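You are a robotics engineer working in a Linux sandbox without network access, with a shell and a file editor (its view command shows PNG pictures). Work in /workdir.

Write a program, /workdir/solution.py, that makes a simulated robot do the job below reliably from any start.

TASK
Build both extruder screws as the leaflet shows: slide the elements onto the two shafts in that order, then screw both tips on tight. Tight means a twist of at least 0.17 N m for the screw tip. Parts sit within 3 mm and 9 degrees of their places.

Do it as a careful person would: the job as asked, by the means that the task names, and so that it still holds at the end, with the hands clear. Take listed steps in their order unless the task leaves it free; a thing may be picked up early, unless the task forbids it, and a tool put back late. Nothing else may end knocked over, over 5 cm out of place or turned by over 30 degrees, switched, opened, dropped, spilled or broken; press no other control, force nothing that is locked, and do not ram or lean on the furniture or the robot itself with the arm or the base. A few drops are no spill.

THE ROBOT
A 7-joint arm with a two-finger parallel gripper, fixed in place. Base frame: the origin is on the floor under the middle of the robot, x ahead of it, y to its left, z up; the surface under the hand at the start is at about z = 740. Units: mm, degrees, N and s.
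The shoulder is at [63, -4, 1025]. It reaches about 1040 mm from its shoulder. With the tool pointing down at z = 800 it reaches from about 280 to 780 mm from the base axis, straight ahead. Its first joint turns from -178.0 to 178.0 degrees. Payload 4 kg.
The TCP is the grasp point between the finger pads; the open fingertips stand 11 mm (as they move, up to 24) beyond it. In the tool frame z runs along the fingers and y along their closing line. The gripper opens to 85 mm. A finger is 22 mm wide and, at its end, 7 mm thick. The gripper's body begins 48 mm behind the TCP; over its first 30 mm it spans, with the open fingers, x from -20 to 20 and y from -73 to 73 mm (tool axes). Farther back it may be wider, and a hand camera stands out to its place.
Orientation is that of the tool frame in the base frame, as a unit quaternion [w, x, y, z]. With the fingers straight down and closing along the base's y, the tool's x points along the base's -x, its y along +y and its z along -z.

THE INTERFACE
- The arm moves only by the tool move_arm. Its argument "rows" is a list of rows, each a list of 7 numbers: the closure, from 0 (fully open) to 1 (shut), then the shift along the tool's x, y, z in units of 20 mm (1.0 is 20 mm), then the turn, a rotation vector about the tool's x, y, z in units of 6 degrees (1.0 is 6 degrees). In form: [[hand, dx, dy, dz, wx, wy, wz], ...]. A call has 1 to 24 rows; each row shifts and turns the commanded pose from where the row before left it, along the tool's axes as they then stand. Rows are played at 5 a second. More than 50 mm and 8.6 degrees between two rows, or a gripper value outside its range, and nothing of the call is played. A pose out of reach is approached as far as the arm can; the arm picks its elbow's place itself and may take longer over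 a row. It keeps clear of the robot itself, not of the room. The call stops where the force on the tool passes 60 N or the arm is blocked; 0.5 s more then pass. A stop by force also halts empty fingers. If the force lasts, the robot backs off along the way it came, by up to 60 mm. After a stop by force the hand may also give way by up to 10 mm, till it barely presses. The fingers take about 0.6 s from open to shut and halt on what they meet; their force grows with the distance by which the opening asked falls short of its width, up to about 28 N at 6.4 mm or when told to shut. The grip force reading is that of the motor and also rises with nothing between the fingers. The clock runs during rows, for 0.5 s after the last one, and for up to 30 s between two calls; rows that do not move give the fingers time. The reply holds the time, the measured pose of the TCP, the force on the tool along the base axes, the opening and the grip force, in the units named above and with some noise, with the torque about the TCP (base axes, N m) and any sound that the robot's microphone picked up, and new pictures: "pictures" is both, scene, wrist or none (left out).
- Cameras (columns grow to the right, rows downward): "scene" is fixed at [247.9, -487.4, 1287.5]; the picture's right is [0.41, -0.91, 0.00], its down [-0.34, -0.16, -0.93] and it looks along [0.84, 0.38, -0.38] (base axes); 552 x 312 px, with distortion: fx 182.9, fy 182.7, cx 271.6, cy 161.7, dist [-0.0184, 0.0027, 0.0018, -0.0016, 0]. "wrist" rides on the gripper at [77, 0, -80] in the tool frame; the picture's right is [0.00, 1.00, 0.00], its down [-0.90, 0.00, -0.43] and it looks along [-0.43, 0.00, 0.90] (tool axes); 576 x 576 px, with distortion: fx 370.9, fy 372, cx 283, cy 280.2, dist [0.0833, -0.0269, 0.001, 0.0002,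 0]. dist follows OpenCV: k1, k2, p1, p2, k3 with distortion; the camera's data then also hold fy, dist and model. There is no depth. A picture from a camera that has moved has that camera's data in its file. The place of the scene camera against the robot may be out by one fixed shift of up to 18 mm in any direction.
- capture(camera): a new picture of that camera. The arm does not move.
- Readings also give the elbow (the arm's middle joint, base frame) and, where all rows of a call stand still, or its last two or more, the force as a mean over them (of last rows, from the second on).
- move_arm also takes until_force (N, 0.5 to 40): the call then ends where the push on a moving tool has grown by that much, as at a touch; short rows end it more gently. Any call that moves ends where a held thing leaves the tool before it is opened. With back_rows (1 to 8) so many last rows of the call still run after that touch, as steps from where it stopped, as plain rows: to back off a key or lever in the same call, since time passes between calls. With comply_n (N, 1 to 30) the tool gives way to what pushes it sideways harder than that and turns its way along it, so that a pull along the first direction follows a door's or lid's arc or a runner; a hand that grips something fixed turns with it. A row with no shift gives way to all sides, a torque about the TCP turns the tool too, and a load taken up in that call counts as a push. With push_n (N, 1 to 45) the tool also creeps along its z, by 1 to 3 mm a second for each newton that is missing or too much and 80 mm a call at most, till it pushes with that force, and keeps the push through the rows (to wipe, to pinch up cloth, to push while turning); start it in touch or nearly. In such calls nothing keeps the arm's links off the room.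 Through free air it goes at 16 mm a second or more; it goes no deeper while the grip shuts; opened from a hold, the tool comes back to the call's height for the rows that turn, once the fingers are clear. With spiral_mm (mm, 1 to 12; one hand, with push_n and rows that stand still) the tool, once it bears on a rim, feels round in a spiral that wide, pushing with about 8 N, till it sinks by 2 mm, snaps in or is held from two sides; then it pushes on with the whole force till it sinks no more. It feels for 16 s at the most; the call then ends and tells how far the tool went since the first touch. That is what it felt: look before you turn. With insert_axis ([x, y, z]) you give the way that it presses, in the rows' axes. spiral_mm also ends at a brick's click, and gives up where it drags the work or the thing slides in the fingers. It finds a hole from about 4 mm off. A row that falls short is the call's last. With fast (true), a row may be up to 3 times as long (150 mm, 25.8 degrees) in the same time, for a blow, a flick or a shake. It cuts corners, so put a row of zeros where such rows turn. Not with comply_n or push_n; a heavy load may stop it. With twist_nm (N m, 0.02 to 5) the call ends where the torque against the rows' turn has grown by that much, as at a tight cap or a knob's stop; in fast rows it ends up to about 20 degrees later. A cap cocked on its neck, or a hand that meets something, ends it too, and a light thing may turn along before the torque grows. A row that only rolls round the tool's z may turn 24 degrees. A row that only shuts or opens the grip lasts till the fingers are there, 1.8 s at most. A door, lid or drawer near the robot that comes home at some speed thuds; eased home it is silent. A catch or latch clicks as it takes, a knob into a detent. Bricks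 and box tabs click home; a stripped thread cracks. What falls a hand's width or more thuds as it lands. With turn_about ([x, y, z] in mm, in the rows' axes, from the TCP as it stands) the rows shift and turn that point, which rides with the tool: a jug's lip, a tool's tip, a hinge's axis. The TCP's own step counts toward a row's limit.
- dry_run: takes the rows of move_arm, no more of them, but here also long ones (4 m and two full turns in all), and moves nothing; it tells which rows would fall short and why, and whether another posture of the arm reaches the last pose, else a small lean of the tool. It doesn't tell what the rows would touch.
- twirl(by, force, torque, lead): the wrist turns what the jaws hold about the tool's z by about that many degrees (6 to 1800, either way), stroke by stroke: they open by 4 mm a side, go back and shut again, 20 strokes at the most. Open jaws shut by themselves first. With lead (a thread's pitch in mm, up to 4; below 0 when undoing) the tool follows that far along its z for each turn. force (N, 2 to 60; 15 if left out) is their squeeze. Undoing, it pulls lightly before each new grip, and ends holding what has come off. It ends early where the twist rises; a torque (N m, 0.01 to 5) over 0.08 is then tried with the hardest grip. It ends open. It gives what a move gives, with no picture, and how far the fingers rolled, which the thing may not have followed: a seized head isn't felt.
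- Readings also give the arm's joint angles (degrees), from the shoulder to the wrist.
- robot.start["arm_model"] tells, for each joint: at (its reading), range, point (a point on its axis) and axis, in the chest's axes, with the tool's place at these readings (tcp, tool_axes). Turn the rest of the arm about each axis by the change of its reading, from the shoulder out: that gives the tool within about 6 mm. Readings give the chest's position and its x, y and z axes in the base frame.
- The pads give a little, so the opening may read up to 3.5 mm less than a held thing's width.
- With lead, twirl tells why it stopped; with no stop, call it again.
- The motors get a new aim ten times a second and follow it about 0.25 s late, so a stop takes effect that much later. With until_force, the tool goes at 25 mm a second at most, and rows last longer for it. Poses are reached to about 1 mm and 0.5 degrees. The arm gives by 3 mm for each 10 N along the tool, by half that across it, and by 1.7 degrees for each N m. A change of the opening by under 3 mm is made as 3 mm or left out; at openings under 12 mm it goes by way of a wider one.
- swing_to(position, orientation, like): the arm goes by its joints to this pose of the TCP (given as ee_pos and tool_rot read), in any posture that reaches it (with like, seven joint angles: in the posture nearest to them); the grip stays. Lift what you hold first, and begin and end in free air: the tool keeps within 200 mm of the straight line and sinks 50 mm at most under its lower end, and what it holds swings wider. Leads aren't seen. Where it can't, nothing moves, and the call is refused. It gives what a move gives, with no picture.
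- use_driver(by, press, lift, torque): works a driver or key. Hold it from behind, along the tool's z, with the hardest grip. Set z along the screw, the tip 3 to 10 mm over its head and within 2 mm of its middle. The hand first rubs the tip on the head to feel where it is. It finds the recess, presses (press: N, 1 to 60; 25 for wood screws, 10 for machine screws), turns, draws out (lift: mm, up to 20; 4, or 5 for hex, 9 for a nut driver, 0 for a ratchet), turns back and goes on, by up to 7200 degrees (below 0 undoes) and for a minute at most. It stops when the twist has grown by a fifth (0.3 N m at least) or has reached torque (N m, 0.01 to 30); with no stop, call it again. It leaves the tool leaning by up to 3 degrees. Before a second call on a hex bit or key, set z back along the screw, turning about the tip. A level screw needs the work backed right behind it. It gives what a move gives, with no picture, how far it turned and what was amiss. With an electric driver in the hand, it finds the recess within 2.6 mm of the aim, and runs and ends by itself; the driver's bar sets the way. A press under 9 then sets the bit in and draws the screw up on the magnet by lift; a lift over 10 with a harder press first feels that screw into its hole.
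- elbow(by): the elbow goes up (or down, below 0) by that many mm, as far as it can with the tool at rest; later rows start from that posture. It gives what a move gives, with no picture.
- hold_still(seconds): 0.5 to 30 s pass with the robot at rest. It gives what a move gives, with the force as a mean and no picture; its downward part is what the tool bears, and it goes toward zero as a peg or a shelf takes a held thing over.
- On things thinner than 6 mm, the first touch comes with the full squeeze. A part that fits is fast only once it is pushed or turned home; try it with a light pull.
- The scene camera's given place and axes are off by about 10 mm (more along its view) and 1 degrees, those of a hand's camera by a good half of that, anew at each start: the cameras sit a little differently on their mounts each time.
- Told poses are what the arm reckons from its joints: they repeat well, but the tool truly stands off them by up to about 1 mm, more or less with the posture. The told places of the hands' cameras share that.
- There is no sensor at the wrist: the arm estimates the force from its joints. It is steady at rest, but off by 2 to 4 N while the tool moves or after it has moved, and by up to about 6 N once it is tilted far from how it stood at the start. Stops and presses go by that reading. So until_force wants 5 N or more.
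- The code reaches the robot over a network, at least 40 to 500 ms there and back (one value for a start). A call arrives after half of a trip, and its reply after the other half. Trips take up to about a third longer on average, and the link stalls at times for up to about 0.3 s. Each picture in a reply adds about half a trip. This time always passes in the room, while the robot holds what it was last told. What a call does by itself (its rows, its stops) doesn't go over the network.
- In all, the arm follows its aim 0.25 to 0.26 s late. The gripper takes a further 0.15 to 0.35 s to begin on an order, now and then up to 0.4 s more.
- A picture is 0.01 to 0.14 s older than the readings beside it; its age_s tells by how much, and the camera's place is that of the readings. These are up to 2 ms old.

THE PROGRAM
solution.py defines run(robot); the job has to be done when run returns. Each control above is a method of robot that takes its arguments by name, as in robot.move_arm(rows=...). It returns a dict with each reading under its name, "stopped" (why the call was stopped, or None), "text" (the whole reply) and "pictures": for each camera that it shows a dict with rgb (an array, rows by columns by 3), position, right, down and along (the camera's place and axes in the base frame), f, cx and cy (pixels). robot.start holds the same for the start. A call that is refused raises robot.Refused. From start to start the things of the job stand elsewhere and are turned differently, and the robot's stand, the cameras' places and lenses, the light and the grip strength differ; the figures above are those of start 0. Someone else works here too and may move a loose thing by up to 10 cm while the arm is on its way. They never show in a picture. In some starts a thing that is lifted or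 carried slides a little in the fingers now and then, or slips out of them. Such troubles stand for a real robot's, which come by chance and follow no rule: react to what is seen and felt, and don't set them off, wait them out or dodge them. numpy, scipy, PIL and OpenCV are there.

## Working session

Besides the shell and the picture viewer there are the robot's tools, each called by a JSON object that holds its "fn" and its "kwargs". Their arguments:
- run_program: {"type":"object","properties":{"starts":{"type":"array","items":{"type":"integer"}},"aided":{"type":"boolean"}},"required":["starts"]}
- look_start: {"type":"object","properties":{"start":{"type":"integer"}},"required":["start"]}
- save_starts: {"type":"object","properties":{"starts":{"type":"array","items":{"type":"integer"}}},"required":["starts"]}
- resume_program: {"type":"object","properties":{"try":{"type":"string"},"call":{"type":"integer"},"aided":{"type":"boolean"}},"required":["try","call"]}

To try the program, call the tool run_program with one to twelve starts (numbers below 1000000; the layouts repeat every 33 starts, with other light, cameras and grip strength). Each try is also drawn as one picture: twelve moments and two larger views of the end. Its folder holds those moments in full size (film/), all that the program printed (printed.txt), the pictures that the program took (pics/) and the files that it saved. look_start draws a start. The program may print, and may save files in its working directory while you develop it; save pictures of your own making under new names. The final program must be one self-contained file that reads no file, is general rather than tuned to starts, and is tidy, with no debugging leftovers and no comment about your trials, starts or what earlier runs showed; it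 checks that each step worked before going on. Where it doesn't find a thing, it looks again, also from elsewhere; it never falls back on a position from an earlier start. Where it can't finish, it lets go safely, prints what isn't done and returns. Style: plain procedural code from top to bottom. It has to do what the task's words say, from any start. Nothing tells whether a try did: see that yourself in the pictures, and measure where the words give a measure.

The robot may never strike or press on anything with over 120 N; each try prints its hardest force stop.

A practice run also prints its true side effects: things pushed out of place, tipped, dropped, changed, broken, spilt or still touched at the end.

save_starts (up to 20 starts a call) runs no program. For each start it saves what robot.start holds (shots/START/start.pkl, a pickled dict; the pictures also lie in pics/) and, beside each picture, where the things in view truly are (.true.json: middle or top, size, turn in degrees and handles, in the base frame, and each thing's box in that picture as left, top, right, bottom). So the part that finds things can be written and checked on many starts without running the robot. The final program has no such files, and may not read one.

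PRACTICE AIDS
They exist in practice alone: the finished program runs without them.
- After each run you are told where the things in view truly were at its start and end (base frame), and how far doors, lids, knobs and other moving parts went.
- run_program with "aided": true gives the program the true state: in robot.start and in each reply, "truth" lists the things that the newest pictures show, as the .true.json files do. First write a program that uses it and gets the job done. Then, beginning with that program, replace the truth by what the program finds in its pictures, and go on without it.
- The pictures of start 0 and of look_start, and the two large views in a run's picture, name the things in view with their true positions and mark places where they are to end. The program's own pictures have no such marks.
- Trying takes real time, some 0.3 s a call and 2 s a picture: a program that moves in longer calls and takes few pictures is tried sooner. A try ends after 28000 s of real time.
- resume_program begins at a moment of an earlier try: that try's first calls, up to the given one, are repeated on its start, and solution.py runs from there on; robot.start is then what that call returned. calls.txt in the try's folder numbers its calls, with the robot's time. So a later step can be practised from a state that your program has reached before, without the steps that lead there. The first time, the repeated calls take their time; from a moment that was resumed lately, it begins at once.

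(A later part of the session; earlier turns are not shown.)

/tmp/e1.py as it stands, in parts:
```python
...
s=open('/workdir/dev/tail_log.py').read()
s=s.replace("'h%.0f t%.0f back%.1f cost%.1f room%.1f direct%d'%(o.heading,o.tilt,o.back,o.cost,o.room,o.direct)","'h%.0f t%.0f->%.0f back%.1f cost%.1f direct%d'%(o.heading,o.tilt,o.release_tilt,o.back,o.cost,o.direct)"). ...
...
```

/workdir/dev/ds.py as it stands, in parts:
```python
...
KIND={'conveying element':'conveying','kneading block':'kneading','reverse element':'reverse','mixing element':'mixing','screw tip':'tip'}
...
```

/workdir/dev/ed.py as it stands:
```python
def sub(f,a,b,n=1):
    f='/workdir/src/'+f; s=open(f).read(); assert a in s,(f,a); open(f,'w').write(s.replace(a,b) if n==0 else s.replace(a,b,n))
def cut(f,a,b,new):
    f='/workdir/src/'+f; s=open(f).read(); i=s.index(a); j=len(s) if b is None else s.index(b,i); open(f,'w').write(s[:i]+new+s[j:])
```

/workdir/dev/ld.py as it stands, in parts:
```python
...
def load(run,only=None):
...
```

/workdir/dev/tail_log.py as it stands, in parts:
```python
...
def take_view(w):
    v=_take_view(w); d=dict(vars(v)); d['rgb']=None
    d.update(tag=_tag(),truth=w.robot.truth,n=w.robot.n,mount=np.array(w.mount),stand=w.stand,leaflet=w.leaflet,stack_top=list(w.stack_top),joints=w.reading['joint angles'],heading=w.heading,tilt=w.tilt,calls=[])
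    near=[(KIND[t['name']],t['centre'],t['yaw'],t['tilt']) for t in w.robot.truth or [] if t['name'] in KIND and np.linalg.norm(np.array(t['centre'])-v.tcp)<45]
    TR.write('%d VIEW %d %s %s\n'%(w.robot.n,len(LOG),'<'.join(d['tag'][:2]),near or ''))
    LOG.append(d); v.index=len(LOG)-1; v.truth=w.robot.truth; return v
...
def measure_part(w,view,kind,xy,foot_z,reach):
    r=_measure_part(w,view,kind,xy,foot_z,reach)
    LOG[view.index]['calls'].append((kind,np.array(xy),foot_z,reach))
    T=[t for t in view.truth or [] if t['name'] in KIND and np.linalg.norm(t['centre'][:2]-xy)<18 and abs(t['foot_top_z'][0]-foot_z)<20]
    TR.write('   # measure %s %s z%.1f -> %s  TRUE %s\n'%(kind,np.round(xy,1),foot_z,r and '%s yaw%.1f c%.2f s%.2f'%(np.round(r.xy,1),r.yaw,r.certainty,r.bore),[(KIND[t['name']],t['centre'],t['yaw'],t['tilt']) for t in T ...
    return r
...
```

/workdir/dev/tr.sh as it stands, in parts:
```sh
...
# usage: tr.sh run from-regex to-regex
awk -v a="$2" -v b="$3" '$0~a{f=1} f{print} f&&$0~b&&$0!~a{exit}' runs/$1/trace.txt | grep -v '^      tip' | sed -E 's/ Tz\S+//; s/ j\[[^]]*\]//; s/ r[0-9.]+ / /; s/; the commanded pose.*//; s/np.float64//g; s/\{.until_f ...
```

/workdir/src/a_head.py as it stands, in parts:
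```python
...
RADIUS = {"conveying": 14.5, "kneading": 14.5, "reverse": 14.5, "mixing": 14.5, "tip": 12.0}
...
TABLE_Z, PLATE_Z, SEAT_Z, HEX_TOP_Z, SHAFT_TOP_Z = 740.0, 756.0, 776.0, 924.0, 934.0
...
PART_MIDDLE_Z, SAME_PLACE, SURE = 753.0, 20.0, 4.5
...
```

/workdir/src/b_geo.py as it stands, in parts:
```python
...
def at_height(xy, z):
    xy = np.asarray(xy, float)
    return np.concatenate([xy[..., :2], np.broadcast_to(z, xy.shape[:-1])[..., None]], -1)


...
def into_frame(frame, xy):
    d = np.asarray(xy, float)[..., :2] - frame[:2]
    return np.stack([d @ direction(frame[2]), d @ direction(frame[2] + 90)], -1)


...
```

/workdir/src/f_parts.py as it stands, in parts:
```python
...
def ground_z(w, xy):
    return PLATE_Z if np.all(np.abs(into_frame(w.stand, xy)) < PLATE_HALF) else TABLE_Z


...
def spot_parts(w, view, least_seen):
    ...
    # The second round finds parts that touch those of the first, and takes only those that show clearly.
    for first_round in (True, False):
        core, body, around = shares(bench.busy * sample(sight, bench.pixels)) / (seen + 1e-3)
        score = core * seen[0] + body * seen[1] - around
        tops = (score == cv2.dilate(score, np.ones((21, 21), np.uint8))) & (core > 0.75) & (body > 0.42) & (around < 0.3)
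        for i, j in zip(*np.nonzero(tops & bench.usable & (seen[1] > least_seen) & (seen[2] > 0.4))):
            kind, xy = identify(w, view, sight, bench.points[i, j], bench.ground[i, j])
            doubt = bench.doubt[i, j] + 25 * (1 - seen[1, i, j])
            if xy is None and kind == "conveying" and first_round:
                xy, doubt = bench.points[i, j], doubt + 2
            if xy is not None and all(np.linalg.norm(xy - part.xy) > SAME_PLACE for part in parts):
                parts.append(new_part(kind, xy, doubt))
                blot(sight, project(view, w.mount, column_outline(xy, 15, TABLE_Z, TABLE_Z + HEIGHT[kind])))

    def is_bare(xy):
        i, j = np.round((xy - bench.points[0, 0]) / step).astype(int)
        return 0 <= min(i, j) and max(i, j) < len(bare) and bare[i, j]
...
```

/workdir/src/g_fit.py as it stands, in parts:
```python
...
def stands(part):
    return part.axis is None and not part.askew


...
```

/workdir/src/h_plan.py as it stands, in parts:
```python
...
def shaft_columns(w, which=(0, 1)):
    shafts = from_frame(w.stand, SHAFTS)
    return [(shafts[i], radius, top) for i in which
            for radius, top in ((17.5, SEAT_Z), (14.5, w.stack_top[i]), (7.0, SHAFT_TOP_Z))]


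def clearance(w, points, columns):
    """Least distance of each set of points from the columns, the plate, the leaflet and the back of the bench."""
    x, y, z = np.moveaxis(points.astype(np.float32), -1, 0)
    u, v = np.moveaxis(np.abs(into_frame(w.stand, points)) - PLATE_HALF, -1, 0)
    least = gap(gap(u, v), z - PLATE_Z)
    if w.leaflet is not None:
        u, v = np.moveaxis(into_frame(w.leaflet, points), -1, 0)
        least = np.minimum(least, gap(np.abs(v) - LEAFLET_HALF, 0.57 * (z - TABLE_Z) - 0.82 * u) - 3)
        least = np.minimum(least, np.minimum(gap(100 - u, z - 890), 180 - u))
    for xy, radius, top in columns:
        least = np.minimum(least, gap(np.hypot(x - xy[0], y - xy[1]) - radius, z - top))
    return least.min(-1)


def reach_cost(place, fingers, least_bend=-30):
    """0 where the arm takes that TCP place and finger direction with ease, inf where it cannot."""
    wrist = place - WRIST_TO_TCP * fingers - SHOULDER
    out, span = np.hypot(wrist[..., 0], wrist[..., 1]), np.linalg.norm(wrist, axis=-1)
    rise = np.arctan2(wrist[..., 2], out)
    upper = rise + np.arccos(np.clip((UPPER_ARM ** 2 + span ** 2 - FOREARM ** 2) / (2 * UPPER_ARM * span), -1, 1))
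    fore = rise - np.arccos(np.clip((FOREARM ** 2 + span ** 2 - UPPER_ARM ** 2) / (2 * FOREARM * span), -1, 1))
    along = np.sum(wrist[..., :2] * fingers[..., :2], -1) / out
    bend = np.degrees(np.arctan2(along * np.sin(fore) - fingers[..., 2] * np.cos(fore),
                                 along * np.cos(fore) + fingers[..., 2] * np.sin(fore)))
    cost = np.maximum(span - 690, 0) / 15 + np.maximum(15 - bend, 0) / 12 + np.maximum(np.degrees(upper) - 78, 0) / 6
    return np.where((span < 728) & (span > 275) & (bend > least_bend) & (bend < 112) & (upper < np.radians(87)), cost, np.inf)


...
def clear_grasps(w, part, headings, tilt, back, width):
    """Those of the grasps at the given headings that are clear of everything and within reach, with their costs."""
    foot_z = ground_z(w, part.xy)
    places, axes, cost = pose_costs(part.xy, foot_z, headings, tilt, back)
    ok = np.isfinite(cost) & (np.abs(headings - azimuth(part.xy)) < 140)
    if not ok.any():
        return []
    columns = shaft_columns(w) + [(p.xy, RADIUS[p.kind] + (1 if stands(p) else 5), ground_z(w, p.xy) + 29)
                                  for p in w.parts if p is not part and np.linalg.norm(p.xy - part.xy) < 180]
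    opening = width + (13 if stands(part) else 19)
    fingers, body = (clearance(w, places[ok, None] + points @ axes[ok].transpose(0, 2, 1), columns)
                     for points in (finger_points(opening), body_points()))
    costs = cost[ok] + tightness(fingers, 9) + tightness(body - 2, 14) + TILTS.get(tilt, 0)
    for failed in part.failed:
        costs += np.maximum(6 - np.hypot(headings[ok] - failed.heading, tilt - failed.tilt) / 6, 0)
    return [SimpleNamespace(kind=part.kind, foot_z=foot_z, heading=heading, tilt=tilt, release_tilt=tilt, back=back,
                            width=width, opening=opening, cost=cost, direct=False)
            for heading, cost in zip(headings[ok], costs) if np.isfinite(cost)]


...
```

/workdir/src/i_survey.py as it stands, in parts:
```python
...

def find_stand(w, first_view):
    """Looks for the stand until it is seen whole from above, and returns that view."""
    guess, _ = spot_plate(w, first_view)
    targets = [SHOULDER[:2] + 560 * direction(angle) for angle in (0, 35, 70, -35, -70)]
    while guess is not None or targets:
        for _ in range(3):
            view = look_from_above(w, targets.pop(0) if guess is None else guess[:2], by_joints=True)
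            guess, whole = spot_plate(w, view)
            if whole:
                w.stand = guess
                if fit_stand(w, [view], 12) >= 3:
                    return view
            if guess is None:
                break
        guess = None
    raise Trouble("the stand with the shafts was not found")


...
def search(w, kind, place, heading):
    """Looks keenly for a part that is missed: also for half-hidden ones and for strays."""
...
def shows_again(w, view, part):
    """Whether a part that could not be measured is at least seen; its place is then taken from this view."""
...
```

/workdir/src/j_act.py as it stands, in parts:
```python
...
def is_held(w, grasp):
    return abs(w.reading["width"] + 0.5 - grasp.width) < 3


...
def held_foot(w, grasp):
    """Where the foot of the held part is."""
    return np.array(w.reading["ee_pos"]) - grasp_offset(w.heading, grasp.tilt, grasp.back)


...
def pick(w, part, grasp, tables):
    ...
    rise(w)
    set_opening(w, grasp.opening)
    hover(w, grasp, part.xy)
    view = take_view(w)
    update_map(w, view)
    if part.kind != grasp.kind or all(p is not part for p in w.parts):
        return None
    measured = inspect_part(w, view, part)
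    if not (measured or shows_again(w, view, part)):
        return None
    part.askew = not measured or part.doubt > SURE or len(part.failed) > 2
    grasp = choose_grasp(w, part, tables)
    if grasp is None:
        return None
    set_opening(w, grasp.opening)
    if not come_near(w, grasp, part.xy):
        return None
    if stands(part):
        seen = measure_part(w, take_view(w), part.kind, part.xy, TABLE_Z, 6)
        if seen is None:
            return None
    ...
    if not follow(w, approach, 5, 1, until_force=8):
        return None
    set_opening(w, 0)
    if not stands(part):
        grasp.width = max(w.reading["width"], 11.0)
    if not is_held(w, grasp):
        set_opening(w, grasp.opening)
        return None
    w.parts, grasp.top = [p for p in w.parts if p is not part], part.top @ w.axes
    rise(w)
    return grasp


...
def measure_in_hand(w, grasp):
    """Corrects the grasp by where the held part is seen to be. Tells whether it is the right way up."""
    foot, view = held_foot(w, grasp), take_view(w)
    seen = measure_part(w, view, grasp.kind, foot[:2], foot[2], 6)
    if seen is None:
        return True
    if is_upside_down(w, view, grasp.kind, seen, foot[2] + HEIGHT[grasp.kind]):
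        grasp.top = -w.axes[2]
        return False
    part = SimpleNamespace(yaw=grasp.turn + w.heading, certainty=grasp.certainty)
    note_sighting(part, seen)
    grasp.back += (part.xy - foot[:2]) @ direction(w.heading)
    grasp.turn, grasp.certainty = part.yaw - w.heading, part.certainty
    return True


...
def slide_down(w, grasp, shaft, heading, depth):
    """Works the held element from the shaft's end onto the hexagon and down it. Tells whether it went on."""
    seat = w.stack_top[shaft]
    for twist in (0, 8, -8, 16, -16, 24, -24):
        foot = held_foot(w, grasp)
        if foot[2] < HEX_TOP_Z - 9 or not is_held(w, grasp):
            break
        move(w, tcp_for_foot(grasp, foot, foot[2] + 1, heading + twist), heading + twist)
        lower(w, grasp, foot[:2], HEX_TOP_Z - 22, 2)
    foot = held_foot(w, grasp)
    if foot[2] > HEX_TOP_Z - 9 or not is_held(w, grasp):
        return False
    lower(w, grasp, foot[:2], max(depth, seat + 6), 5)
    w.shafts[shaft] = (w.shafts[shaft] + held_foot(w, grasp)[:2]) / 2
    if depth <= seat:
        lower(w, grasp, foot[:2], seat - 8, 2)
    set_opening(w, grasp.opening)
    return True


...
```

View /tmp/o.png

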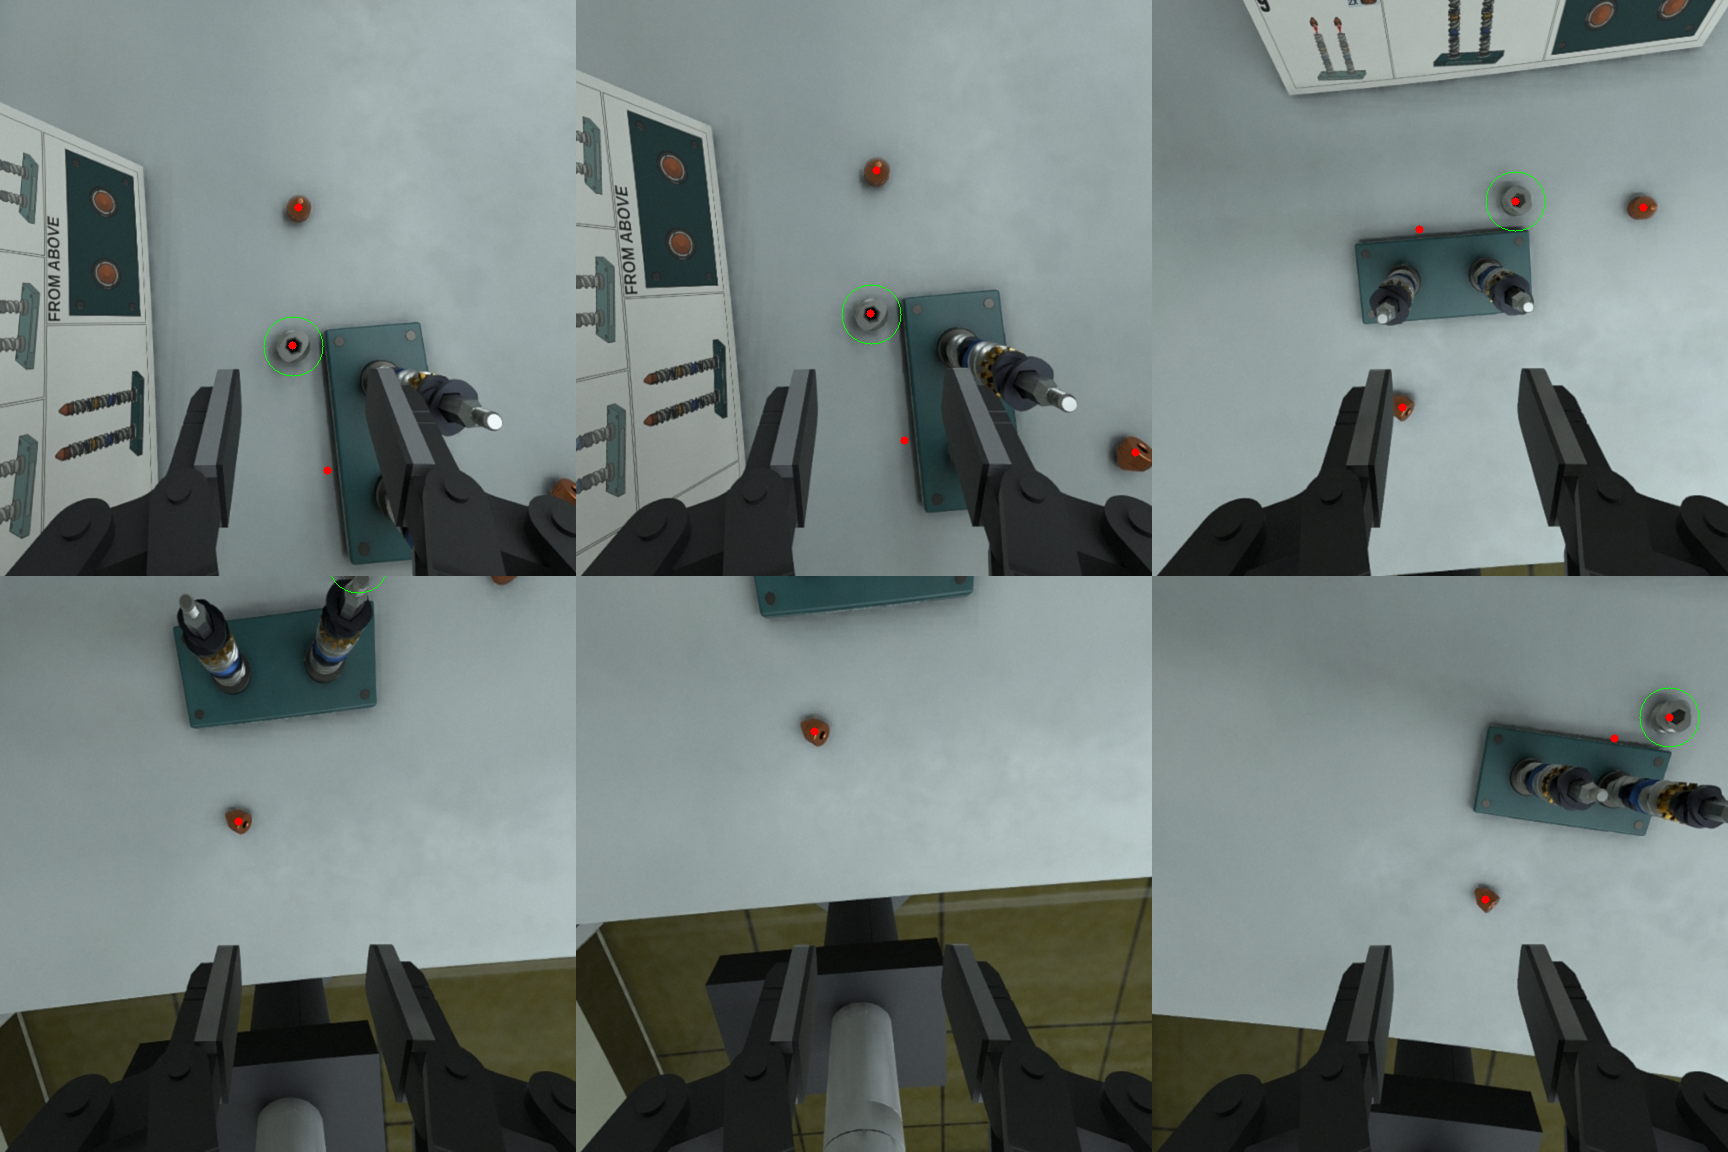

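```bash
cd /workdir && cat > dev/t51.py <<'E'
import re,glob,numpy as np,collections
D=[];N=collections.Counter();H=collections.Counter();S=collections.defaultdict(list)
for f in sorted(glob.glob('runs/03[3-6]_*/trace.txt')):
    L=open(f).read().split('\n')
    for i,l in enumerate(L):
        m=re.search(r'# slide_down (\w+) seat(\d+) foot\[(.*?)\] shafts\[(.*?)\]',l)
        if m and m[1]=='True':
            foot=np.array(m[3].split(),float); sh=np.array(m[4].split(),float); D.append((2*np.linalg.norm(foot[:2]-sh),f,i,foot[2]-int(m[2])))
        m=re.search(r'# new_foot_on_shaft (\S+) seat(\d+)',l)
        if m:
            k='None' if m[1]=='None' else 'seat' if float(m[1])==float(m[2]) else 'hang'
            N[(m[2],k)]+=1
            if k!='seat': print(f,i,l,L[i+1][:60])
        m=re.search(r'# measure (\w+) \[(.*?)\] z([\d.]+) -> (None|\[(.*?)\] yaw(\S+) c(\S+) s(\S+))',l)
        if m and float(m[3])>800:
            H[(m[1],m[4]=='None')]+=1
            if m[4]=='None': print(f,i,l[:160])
            else: S[m[1]].append((float(m[8]),np.linalg.norm(np.array(m[2].split(),float)-np.array(m[5].split(),float)),f,i))
D.sort(reverse=True); print(len(D),[(round(d[0],1),d[1][5:16],d[2]) for d in D[:12]],np.percentile([d[0] for d in D],[50,90,99]))
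print(sorted(N.items())); print(sorted(H.items()))
for k,v in S.items():
    a=np.array([x[:2] for x in v]); print(k,np.percentile(a[:,0],[0,1,5,50]).round(2),np.percentile(a[:,1],[50,95,99,100]).round(1),[(round(x[1],1),x[2][5:16],x[3]) for x in sorted(v,key=lambda x:-x[1])[:4]])
E
python3 dev/t51.py
```

```text
runs/035_start7/trace.txt 483    # new_foot_on_shaft None seat862    # fit_part mixing 1 DONE
runs/036_start30/trace.txt 499    # new_foot_on_shaft None seat878    # fit_part kneading 0 DONE
502 [(np.float64(15.0), '035_start7/', 479), (np.float64(14.0), '036_start30', 494), (np.float64(6.5), '036_start30', 586), (np.float64(4.2), '033_start11', 282), (np.float64(4.1), '036_start22', 244), (np.float64(3.9), '035_start17', 440), (np.float64(3.8), '034_start32', 217), (np.float64(3.7), '035_start17', 155), (np.float64(3.7), '035_start29', 181), (np.float64(3.7), '034_start20', 50), (np.float64(3.7), '035_start5/', 153), (np.float64(3.6), '036_start5/', 302)] [1.16619038 2.66833281 3.86222511]
[(('776', 'seat'), 76), (('802', 'seat'), 76), (('822', 'seat'), 75), (('836', 'seat'), 74), (('862', 'None'), 1), (('862', 'seat'), 71), (('878', 'None'), 1), (('878', 'seat'), 67), (('898', 'seat'), 61)]
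[(('conveying', False), 214), (('kneading', False), 154), (('mixing', False), 88), (('reverse', False), 75), (('tip', False), 58)]
conveying [0.29 0.3  0.35 0.45] [0.8 1.6 1.8 2.1] [(np.float64(2.1), '035_start3/', 336), (np.float64(1.9), '035_start3/', 765), (np.float64(1.8), '034_start20', 237), (np.float64(1.8), '035_start3/', 145)]
kneading [0.19 0.21 0.27 0.39] [0.9 1.8 2.4 2.6] [(np.float64(2.6), '035_start3/', 737), (np.float64(2.6), '036_start7/', 211), (np.float64(2.2), '035_start17', 206), (np.float64(2.2), '035_start8/', 208)]
reverse [0.23 0.24 0.31 0.42] [0.9 1.7 2.1 2.1] [(np.float64(2.1), '034_start20', 152), (np.float64(2.1), '036_start12', 323), (np.float64(1.8), '035_start8/', 294), (np.float64(1.8), '035_start8/', 265)]
mixing [0.21 0.22 0.35 0.42] [0.7 1.8 2.2 2.6] [(np.float64(2.6), '035_start7/', 458), (np.float64(2.1), '035_start17', 497), (np.float64(1.8), '035_start8/', 410), (np.float64(1.8), '036_start7/', 459)]
tip [0. 0. 0. 0.] [0.9 1.5 1.9 2.1] [(np.float64(2.1), '035_start3/', 946), (np.float64(1.7), '035_start17', 686), (np.float64(1.5), '034_start20', 556), (np.float64(1.5), '034_start15', 547)]
```

```bash
cd /workdir && sed -n 440,484p runs/035_start7/trace.txt | sed -E 's/ Tz\S+//; s/ j\[[^]]*\]//; s/ r[0-9.]+ / /; s/; the commanded pose.*//; s/np.float64//g; s/\{.until_force.: 8\}//; s/ +$//' | cut -c1-190; cat dev/ed.py
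```

```text
308 VIEW 74 look_from_above<search
   # spot_on_plate []
309  travel<look_from_above t697.4 [634.0, -49.6, 1058.9] h-5 t20 F[2.1, -1.3, 1.0] w41.6 g0.1
310 VIEW 75 look_from_above<search
   # spot_on_plate []
   # choose_part mixing [827.  54.] doubt11.0 h4 t35->35 back4.0 cost4.1 direct1
311  travel<hover t701.2 [816.0, 52.0, 992.3] h4 t35 F[1.7, -0.9, -0.2] w41.6 g0.0
312 VIEW 76 pick<fit_part
   # measure mixing [826.5  54.4] z740.0 -> [828.7  51.9] yaw23.0 c0.03 s0.27  TRUE [('mixing', [836.0, 54.0, 756.0], -50.0, 53)]
   # inspect_part askew0 axisNone TRUE [('mixing', [836.0, 54.0, 756.0], 53)]
313  travel<hover t703.4 [817.1, 52.0, 992.3] h4 t35 F[1.9, -1.0, -0.3] w41.6 g0.1
314  descend<come_near t705.5 [817.8, 51.0, 812.4] h4 t35 F[1.5, -1.4, -0.3] w41.6 g0.2
315 VIEW 77 pick<fit_part
   # measure mixing [828.7  51.9] z740.0 -> [828.   51.9] yaw88.9 c0.05 s0.29  TRUE [('mixing', [836.0, 54.0, 756.0], -50.0, 53)]
316  pick<fit_part t709.1 [817.2, 51.0, 768.7] h4 t35 F[1.7, -0.4, -0.2] w41.6 g0.0
317  set_opening<pick t711.3 [817.3, 51.0, 768.8] h4 t35 F[1.7, -0.4, -0.1] w28.9 g24.6
318  rise<pick t713.2 [817.4, 51.5, 992.1] h4 t35 F[2.0, 0.1, -1.6] w28.9 g24.5
   # pick h4 t35->35 back4.0 cost7.0 direct1
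319 VIEW 78 measure_in_hand<fit_part [('mixing', [836.0, 53.0, 980.0], -52.0, 52)]
   # measure mixing [828.3  52.2] z964.1 -> [830.5  50.9] yaw13.0 c0.03 s0.21  TRUE [('mixing', [836.0, 53.0, 980.0], -52.0, 52)]
   # is_upside_down False
320  travel<go_over_shaft t716.4 [629.8, -99.6, 993.4] h21 t35 F[0.8, -1.2, -0.7] w28.9 g24.8
321  find_shaft_end<thread_element t717.9 [627.6, -98.5, 969.1] h21 t35 F[1.2, -0.1, -1.1] w28.9 g25.1
322  lower<find_shaft_end t720.6 [631.3, -98.7, 960.6] h21 t35 F[3.5, 0.5, 1.2] w28.9 g25.0  stopped in row 9: the force on the tool changed by as much as was asked
323  find_shaft_end<thread_element t721.8 [628.5, -99.1, 966.1] h21 t35 F[0.7, -0.2, -0.9] w28.9 g25.0
324  find_shaft_end<thread_element t723.1 [628.7, -98.9, 968.1] h21 t35 F[0.6, -0.6, -1.0] w28.9 g24.8
325  lower<find_shaft_end t726.1 [634.1, -97.3, 958.0] h21 t36 F[1.6, -0.4, -0.6] w28.9 g25.0  stopped in row 11: the force on the tool changed by as much as was asked
326  slide_down<thread_element t727.2 [633.9, -97.1, 958.8] h21 t36 F[1.1, -0.5, -1.6] w28.9 g24.5
327  lower<slide_down t729.4 [635.5, -97.7, 956.7] h21 t36 F[3.4, -0.3, 0.8] w28.3 g24.9  stopped in row 6: the force on the tool changed by as much as was asked
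328  slide_down<thread_element t730.7 [634.9, -98.5, 957.8] h29 t36 F[1.7, 0.8, 2.4] w28.3 g24.7
329  lower<slide_down t732.8 [636.8, -98.7, 955.9] h29 t36 F[3.7, 1.1, 1.7] w28.3 g25.1  stopped in row 6: the force on the tool changed by as much as was asked
330  slide_down<thread_element t734.3 [634.3, -95.9, 957.0] h13 t36 F[4.9, -0.4, 0.3] w28.3 g24.9
331  lower<slide_down t736.5 [637.0, -95.9, 953.9] h13 t37 F[2.9, -0.3, -0.2] w28.3 g25.1  stopped in row 6: the force on the tool changed by as much as was asked
332  slide_down<thread_element t739.0 [639.3, -99.5, 954.7] h37 t37 F[0.1, -0.4, -0.9] w28.3 g24.8
333  lower<slide_down t741.1 [640.2, -97.9, 952.2] h37 t37 F[2.0, 1.4, 1.0] w28.3 g24.2  stopped in row 6: the force on the tool changed by as much as was asked
334  slide_down<thread_element t743.0 [637.4, -93.3, 953.2] h5 t37 F[3.6, 0.2, 0.8] w28.3 g24.6
335  lower<slide_down t746.3 [639.9, -91.5, 933.8] h5 t37 F[9.4, 1.2, 4.5] w28.3 g24.6
336  lower<slide_down t748.8 [642.4, -92.9, 898.0] h5 t37 F[9.7, 0.4, 0.1] w28.3 g24.6
337  lower<slide_down t751.3 [642.2, -93.3, 885.2] h5 t37 F[11.0, -0.6, 2.5] w28.3 g25.1
338  set_opening<slide_down t754.6 [642.5, -94.6, 885.2] h5 t37 F[1.8, -0.9, -0.2] w42.4 g0.0   ['heard: thud']
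   # slide_down True seat862 foot[655.5 -93.5 857.2] shafts[648.  -93.1]
339  rise<look_at_shafts t756.1 [638.3, -93.6, 991.5] h5 t34 F[2.4, -0.1, 0.4] w42.4 g0.1
340  travel<look_along t758.6 [572.7, -132.3, 992.2] h50 t34 F[0.2, -0.9, -0.9] w42.4 g0.0
341 VIEW 79 look_along<look_at_shafts
   # new_foot_on_shaft None seat862
def sub(f,a,b,n=1):
    f='/workdir/src/'+f; s=open(f).read(); assert a in s,(f,a); open(f,'w').write(s.replace(a,b) if n==0 else s.replace(a,b,n))
def cut(f,a,b,new):
    f='/workdir/src/'+f; s=open(f).read(); i=s.index(a); j=len(s) if b is None else s.index(b,i); open(f,'w').write(s[:i]+new+s[j:])
```

```bash
cd /workdir && cp -r src /tmp/src_bak3 && cat > dev/e1.py <<'E'
import sys; sys.path.insert(0,'dev')
from ed import *
sub('f_parts.py','''if xy is None and kind == "conveying" and first_round:''','''if xy is None and kind == "conveying" and first_round and seen[1, i, j] > 0.8:''')
sub('h_plan.py','''def clearance(w,''','''def neighbour_columns(w, part):
    return [(other.xy, RADIUS[other.kind] + (1 if stands(other) else 5), ground_z(w, other.xy) + 29)
            for other in w.parts if other is not part and np.linalg.norm(other.xy - part.xy) < 180]


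def clearance(w,''')
sub('h_plan.py','''def reach_cost(''','''def may_lean(w, part):
    """Whether a part is so near to something else that it may be leaning on it."""
    return clearance(w, at_height([part.xy], PART_MIDDLE_Z), neighbour_columns(w, part)) < RADIUS[part.kind] + 3


def reach_cost(''')
cut('h_plan.py','    columns = shaft_columns(w) + [(p.xy','    opening = width','    columns = shaft_columns(w) + neighbour_columns(w, part)\n')
sub('j_act.py','''    if not (measured or shows_again(w, view, part)):
        return None
    part.askew = not measured or part.doubt > SURE or len(part.failed) > 2
''','''    if not (measured or shows_again(w, view, part)):
        forget(w, part)
        return None
    part.askew = not measured or part.doubt > SURE or len(part.failed) > 2 or may_lean(w, part)
''')
sub('j_act.py','''    w.parts, grasp.top = [p for p in w.parts if p is not part], part.top @ w.axes
''','''    forget(w, part)
    grasp.top = part.top @ w.axes
''')
sub('i_survey.py','''def find_stand(''','''def forget(w, part):
    w.parts = [other for other in w.parts if other is not part]


def find_stand(''')
sub('j_act.py','''Tells whether it is the right way up."""
    foot, view = held_foot(w, grasp), take_view(w)
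    seen = measure_part(w, view, grasp.kind, foot[:2], foot[2], 6)
    if seen is None:
        return True
''','''Tells whether it is upright there."""
    foot, view = held_foot(w, grasp), take_view(w)
    seen = measure_part(w, view, grasp.kind, foot[:2], foot[2], 6)
    if seen is None:
        return False
''')
sub('j_act.py','''    if foot[2] > HEX_TOP_Z - 9 or not is_held(w, grasp):
        return False
''','''    if foot[2] > HEX_TOP_Z - 9 or np.linalg.norm(foot[:2] - w.shafts[shaft]) > 8 or not is_held(w, grasp):
        return False
''')
E
python3 dev/e1.py; cat > dev/t52.py <<'E'
import sys; sys.path.insert(0,'dev')
from ds import *
out=[]
for run in sorted(glob.glob('runs/03[34]_*')+glob.glob('runs/02[2-9]_*')+glob.glob('runs/03[0-2]_*')):
    if not os.path.exists(run+'/log.pkl'): continue
    L=pickle.load(open(run+'/log.pkl','rb'))
    if len(L)<13 or L[12].get('leaflet') is None: continue
    P={}
    for d in L[:12]:
        for t in d['truth'] or []:
            if t['name'] in KIND: P[tuple(t['centre'][:2])]=t
    P=np.array(list(P)); w=SimpleNamespace(stand=L[12]['stand'],leaflet=L[12]['leaflet'])
    d=np.linalg.norm(P[:,None]-P,axis=-1); d[d<5]=1e3
    out.append((int(run.split('start')[1]),round(d.min()),round(float(clearance(w,at_height(P,753),[])))))
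print(sorted(set(out)))
E
python3 dev/t52.py
```

```text
[(0, 64, 32), (0, 64, 34), (1, 48, 15), (2, 76, 32), (3, 57, 13), (4, 72, 33), (5, 55, 36), (6, 63, 35), (7, 57, 30), (8, 59, 20), (9, 62, 23), (10, 54, 40), (11, 51, 34), (12, 56, 26), (13, 57, 43), (14, 64, 47), (15, 59, 20), (16, 59, 46), (17, 75, 31), (18, 71, 45), (19, 54, 34), (20, 69, 42), (21, 68, 34), (22, 57, 29), (23, 66, 17), (24, 54, 38), (25, 53, 20), (26, 61, 30), (28, 54, 14), (32, 65, 24)]
```

```bash
cd /workdir && cat > dev/t52.py <<'E'
import sys; sys.path.insert(0,'dev')
from ds import *
out=[]
for run in sorted(glob.glob('runs/03[34]_*')+glob.glob('runs/02[2-9]_*')+glob.glob('runs/03[0-2]_*')):
    if not os.path.exists(run+'/log.pkl'): continue
    L=pickle.load(open(run+'/log.pkl','rb'))
    if len(L)<13 or L[12].get('leaflet') is None: continue
    w=SimpleNamespace(stand=L[12]['stand'],leaflet=L[12]['leaflet'])
    for d in L[:12]:
        for t in d['truth'] or []:
            if t['name'] in KIND:
                c=float(clearance(w,at_height([t['centre'][:2]],753),[]))
                if c<24: out.append((int(run.split('start')[1]),KIND[t['name']],round(c),tuple(into_frame(w.stand,t['centre']).round().tolist()),tuple(into_frame(w.leaflet,t['centre']).round().tolist())))
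for o in sorted(set(out)): print(o)
for run,xy in (('runs/035_start7',(828.7,51.9)),):
    L=pickle.load(open(run+'/log.pkl','rb')); w=SimpleNamespace(stand=L[12]['stand'],leaflet=L[12]['leaflet'])
    print(clearance(w,at_height([xy],753),[]),into_frame(w.leaflet,xy))
E
python3 dev/t52.py; grep -n "measure kneading" runs/036_start30/trace.txt | tail -8 | cut -c1-200
```

```text
(1, 'kneading', 15, (-60.0, 51.0), (-252.0, 103.0))
(3, 'tip', 13, (36.0, -108.0), (-163.0, -166.0))
(8, 'reverse', 20, (-51.0, -114.0), (-280.0, -134.0))
(9, 'conveying', 23, (-68.0, 91.0), (-274.0, 150.0))
(15, 'reverse', 20, (-65.0, -25.0), (-265.0, -16.0))
(23, 'tip', 17, (62.0, -43.0), (-148.0, 30.0))
(23, 'tip', 17, (62.0, -43.0), (-147.0, 26.0))
(23, 'tip', 17, (62.0, -43.0), (-146.0, 26.0))
(25, 'reverse', 20, (65.0, -26.0), (-151.0, -94.0))
(28, 'mixing', 14, (59.0, 30.0), (-153.0, 30.0))
(28, 'mixing', 14, (59.0, 30.0), (-152.0, 30.0))
11.597464588540754 [ -8.7652009 171.3478046]
470:   # measure kneading [780.1  65.3] z740.0 -> [778.5  60.3] yaw89.7 c0.01 s0.21  TRUE [('kneading', [789.0, 66.0, 757.0], 28.0, 136)]
475:   # measure kneading [778.5  60.3] z740.0 -> [778.9  64.9] yaw25.6 c0.03 s0.34  TRUE [('kneading', [789.0, 66.0, 757.0], 28.0, 136)]
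481:   # measure kneading [778.6  64.6] z963.3 -> [777.3  63.5] yaw12.9 c0.10 s0.32  TRUE [('kneading', [787.0, 64.0, 981.0], 21.0, 136)]
506:   # measure kneading [665.  16.] z740.0 -> [664.7  15. ] yaw27.5 c0.28 s0.48  TRUE [('kneading', [665.0, 16.0, 750.0], 28.0, 0)]
511:   # measure kneading [664.7  15. ] z740.0 -> [664.5  14.8] yaw28.7 c0.45 s0.61  TRUE [('kneading', [665.0, 16.0, 750.0], 28.0, 0)]
524:   # measure kneading [ 572.8 -173.3] z740.0 -> [ 571.8 -174. ] yaw6.0 c0.24 s0.34  TRUE [('kneading', [572.0, -173.0, 750.0], 8.0, 0)]
529:   # measure kneading [ 571.8 -174. ] z740.0 -> [ 572.2 -173.8] yaw8.2 c0.32 s0.36  TRUE [('kneading', [572.0, -173.0, 750.0], 8.0, 0)]
535:   # measure kneading [ 572.7 -174.2] z964.0 -> [ 574.1 -174.7] yaw4.1 c0.36 s0.40  TRUE [('kneading', [574.0, -174.0, 974.0], 4.0, 0)]
```

```bash
cd /workdir && cat src/[a-z]_*.py > solution.py && python3 -m py_compile solution.py && python3 -m pyflakes solution.py
```

```text
python3.13: No module named pyflakes
```

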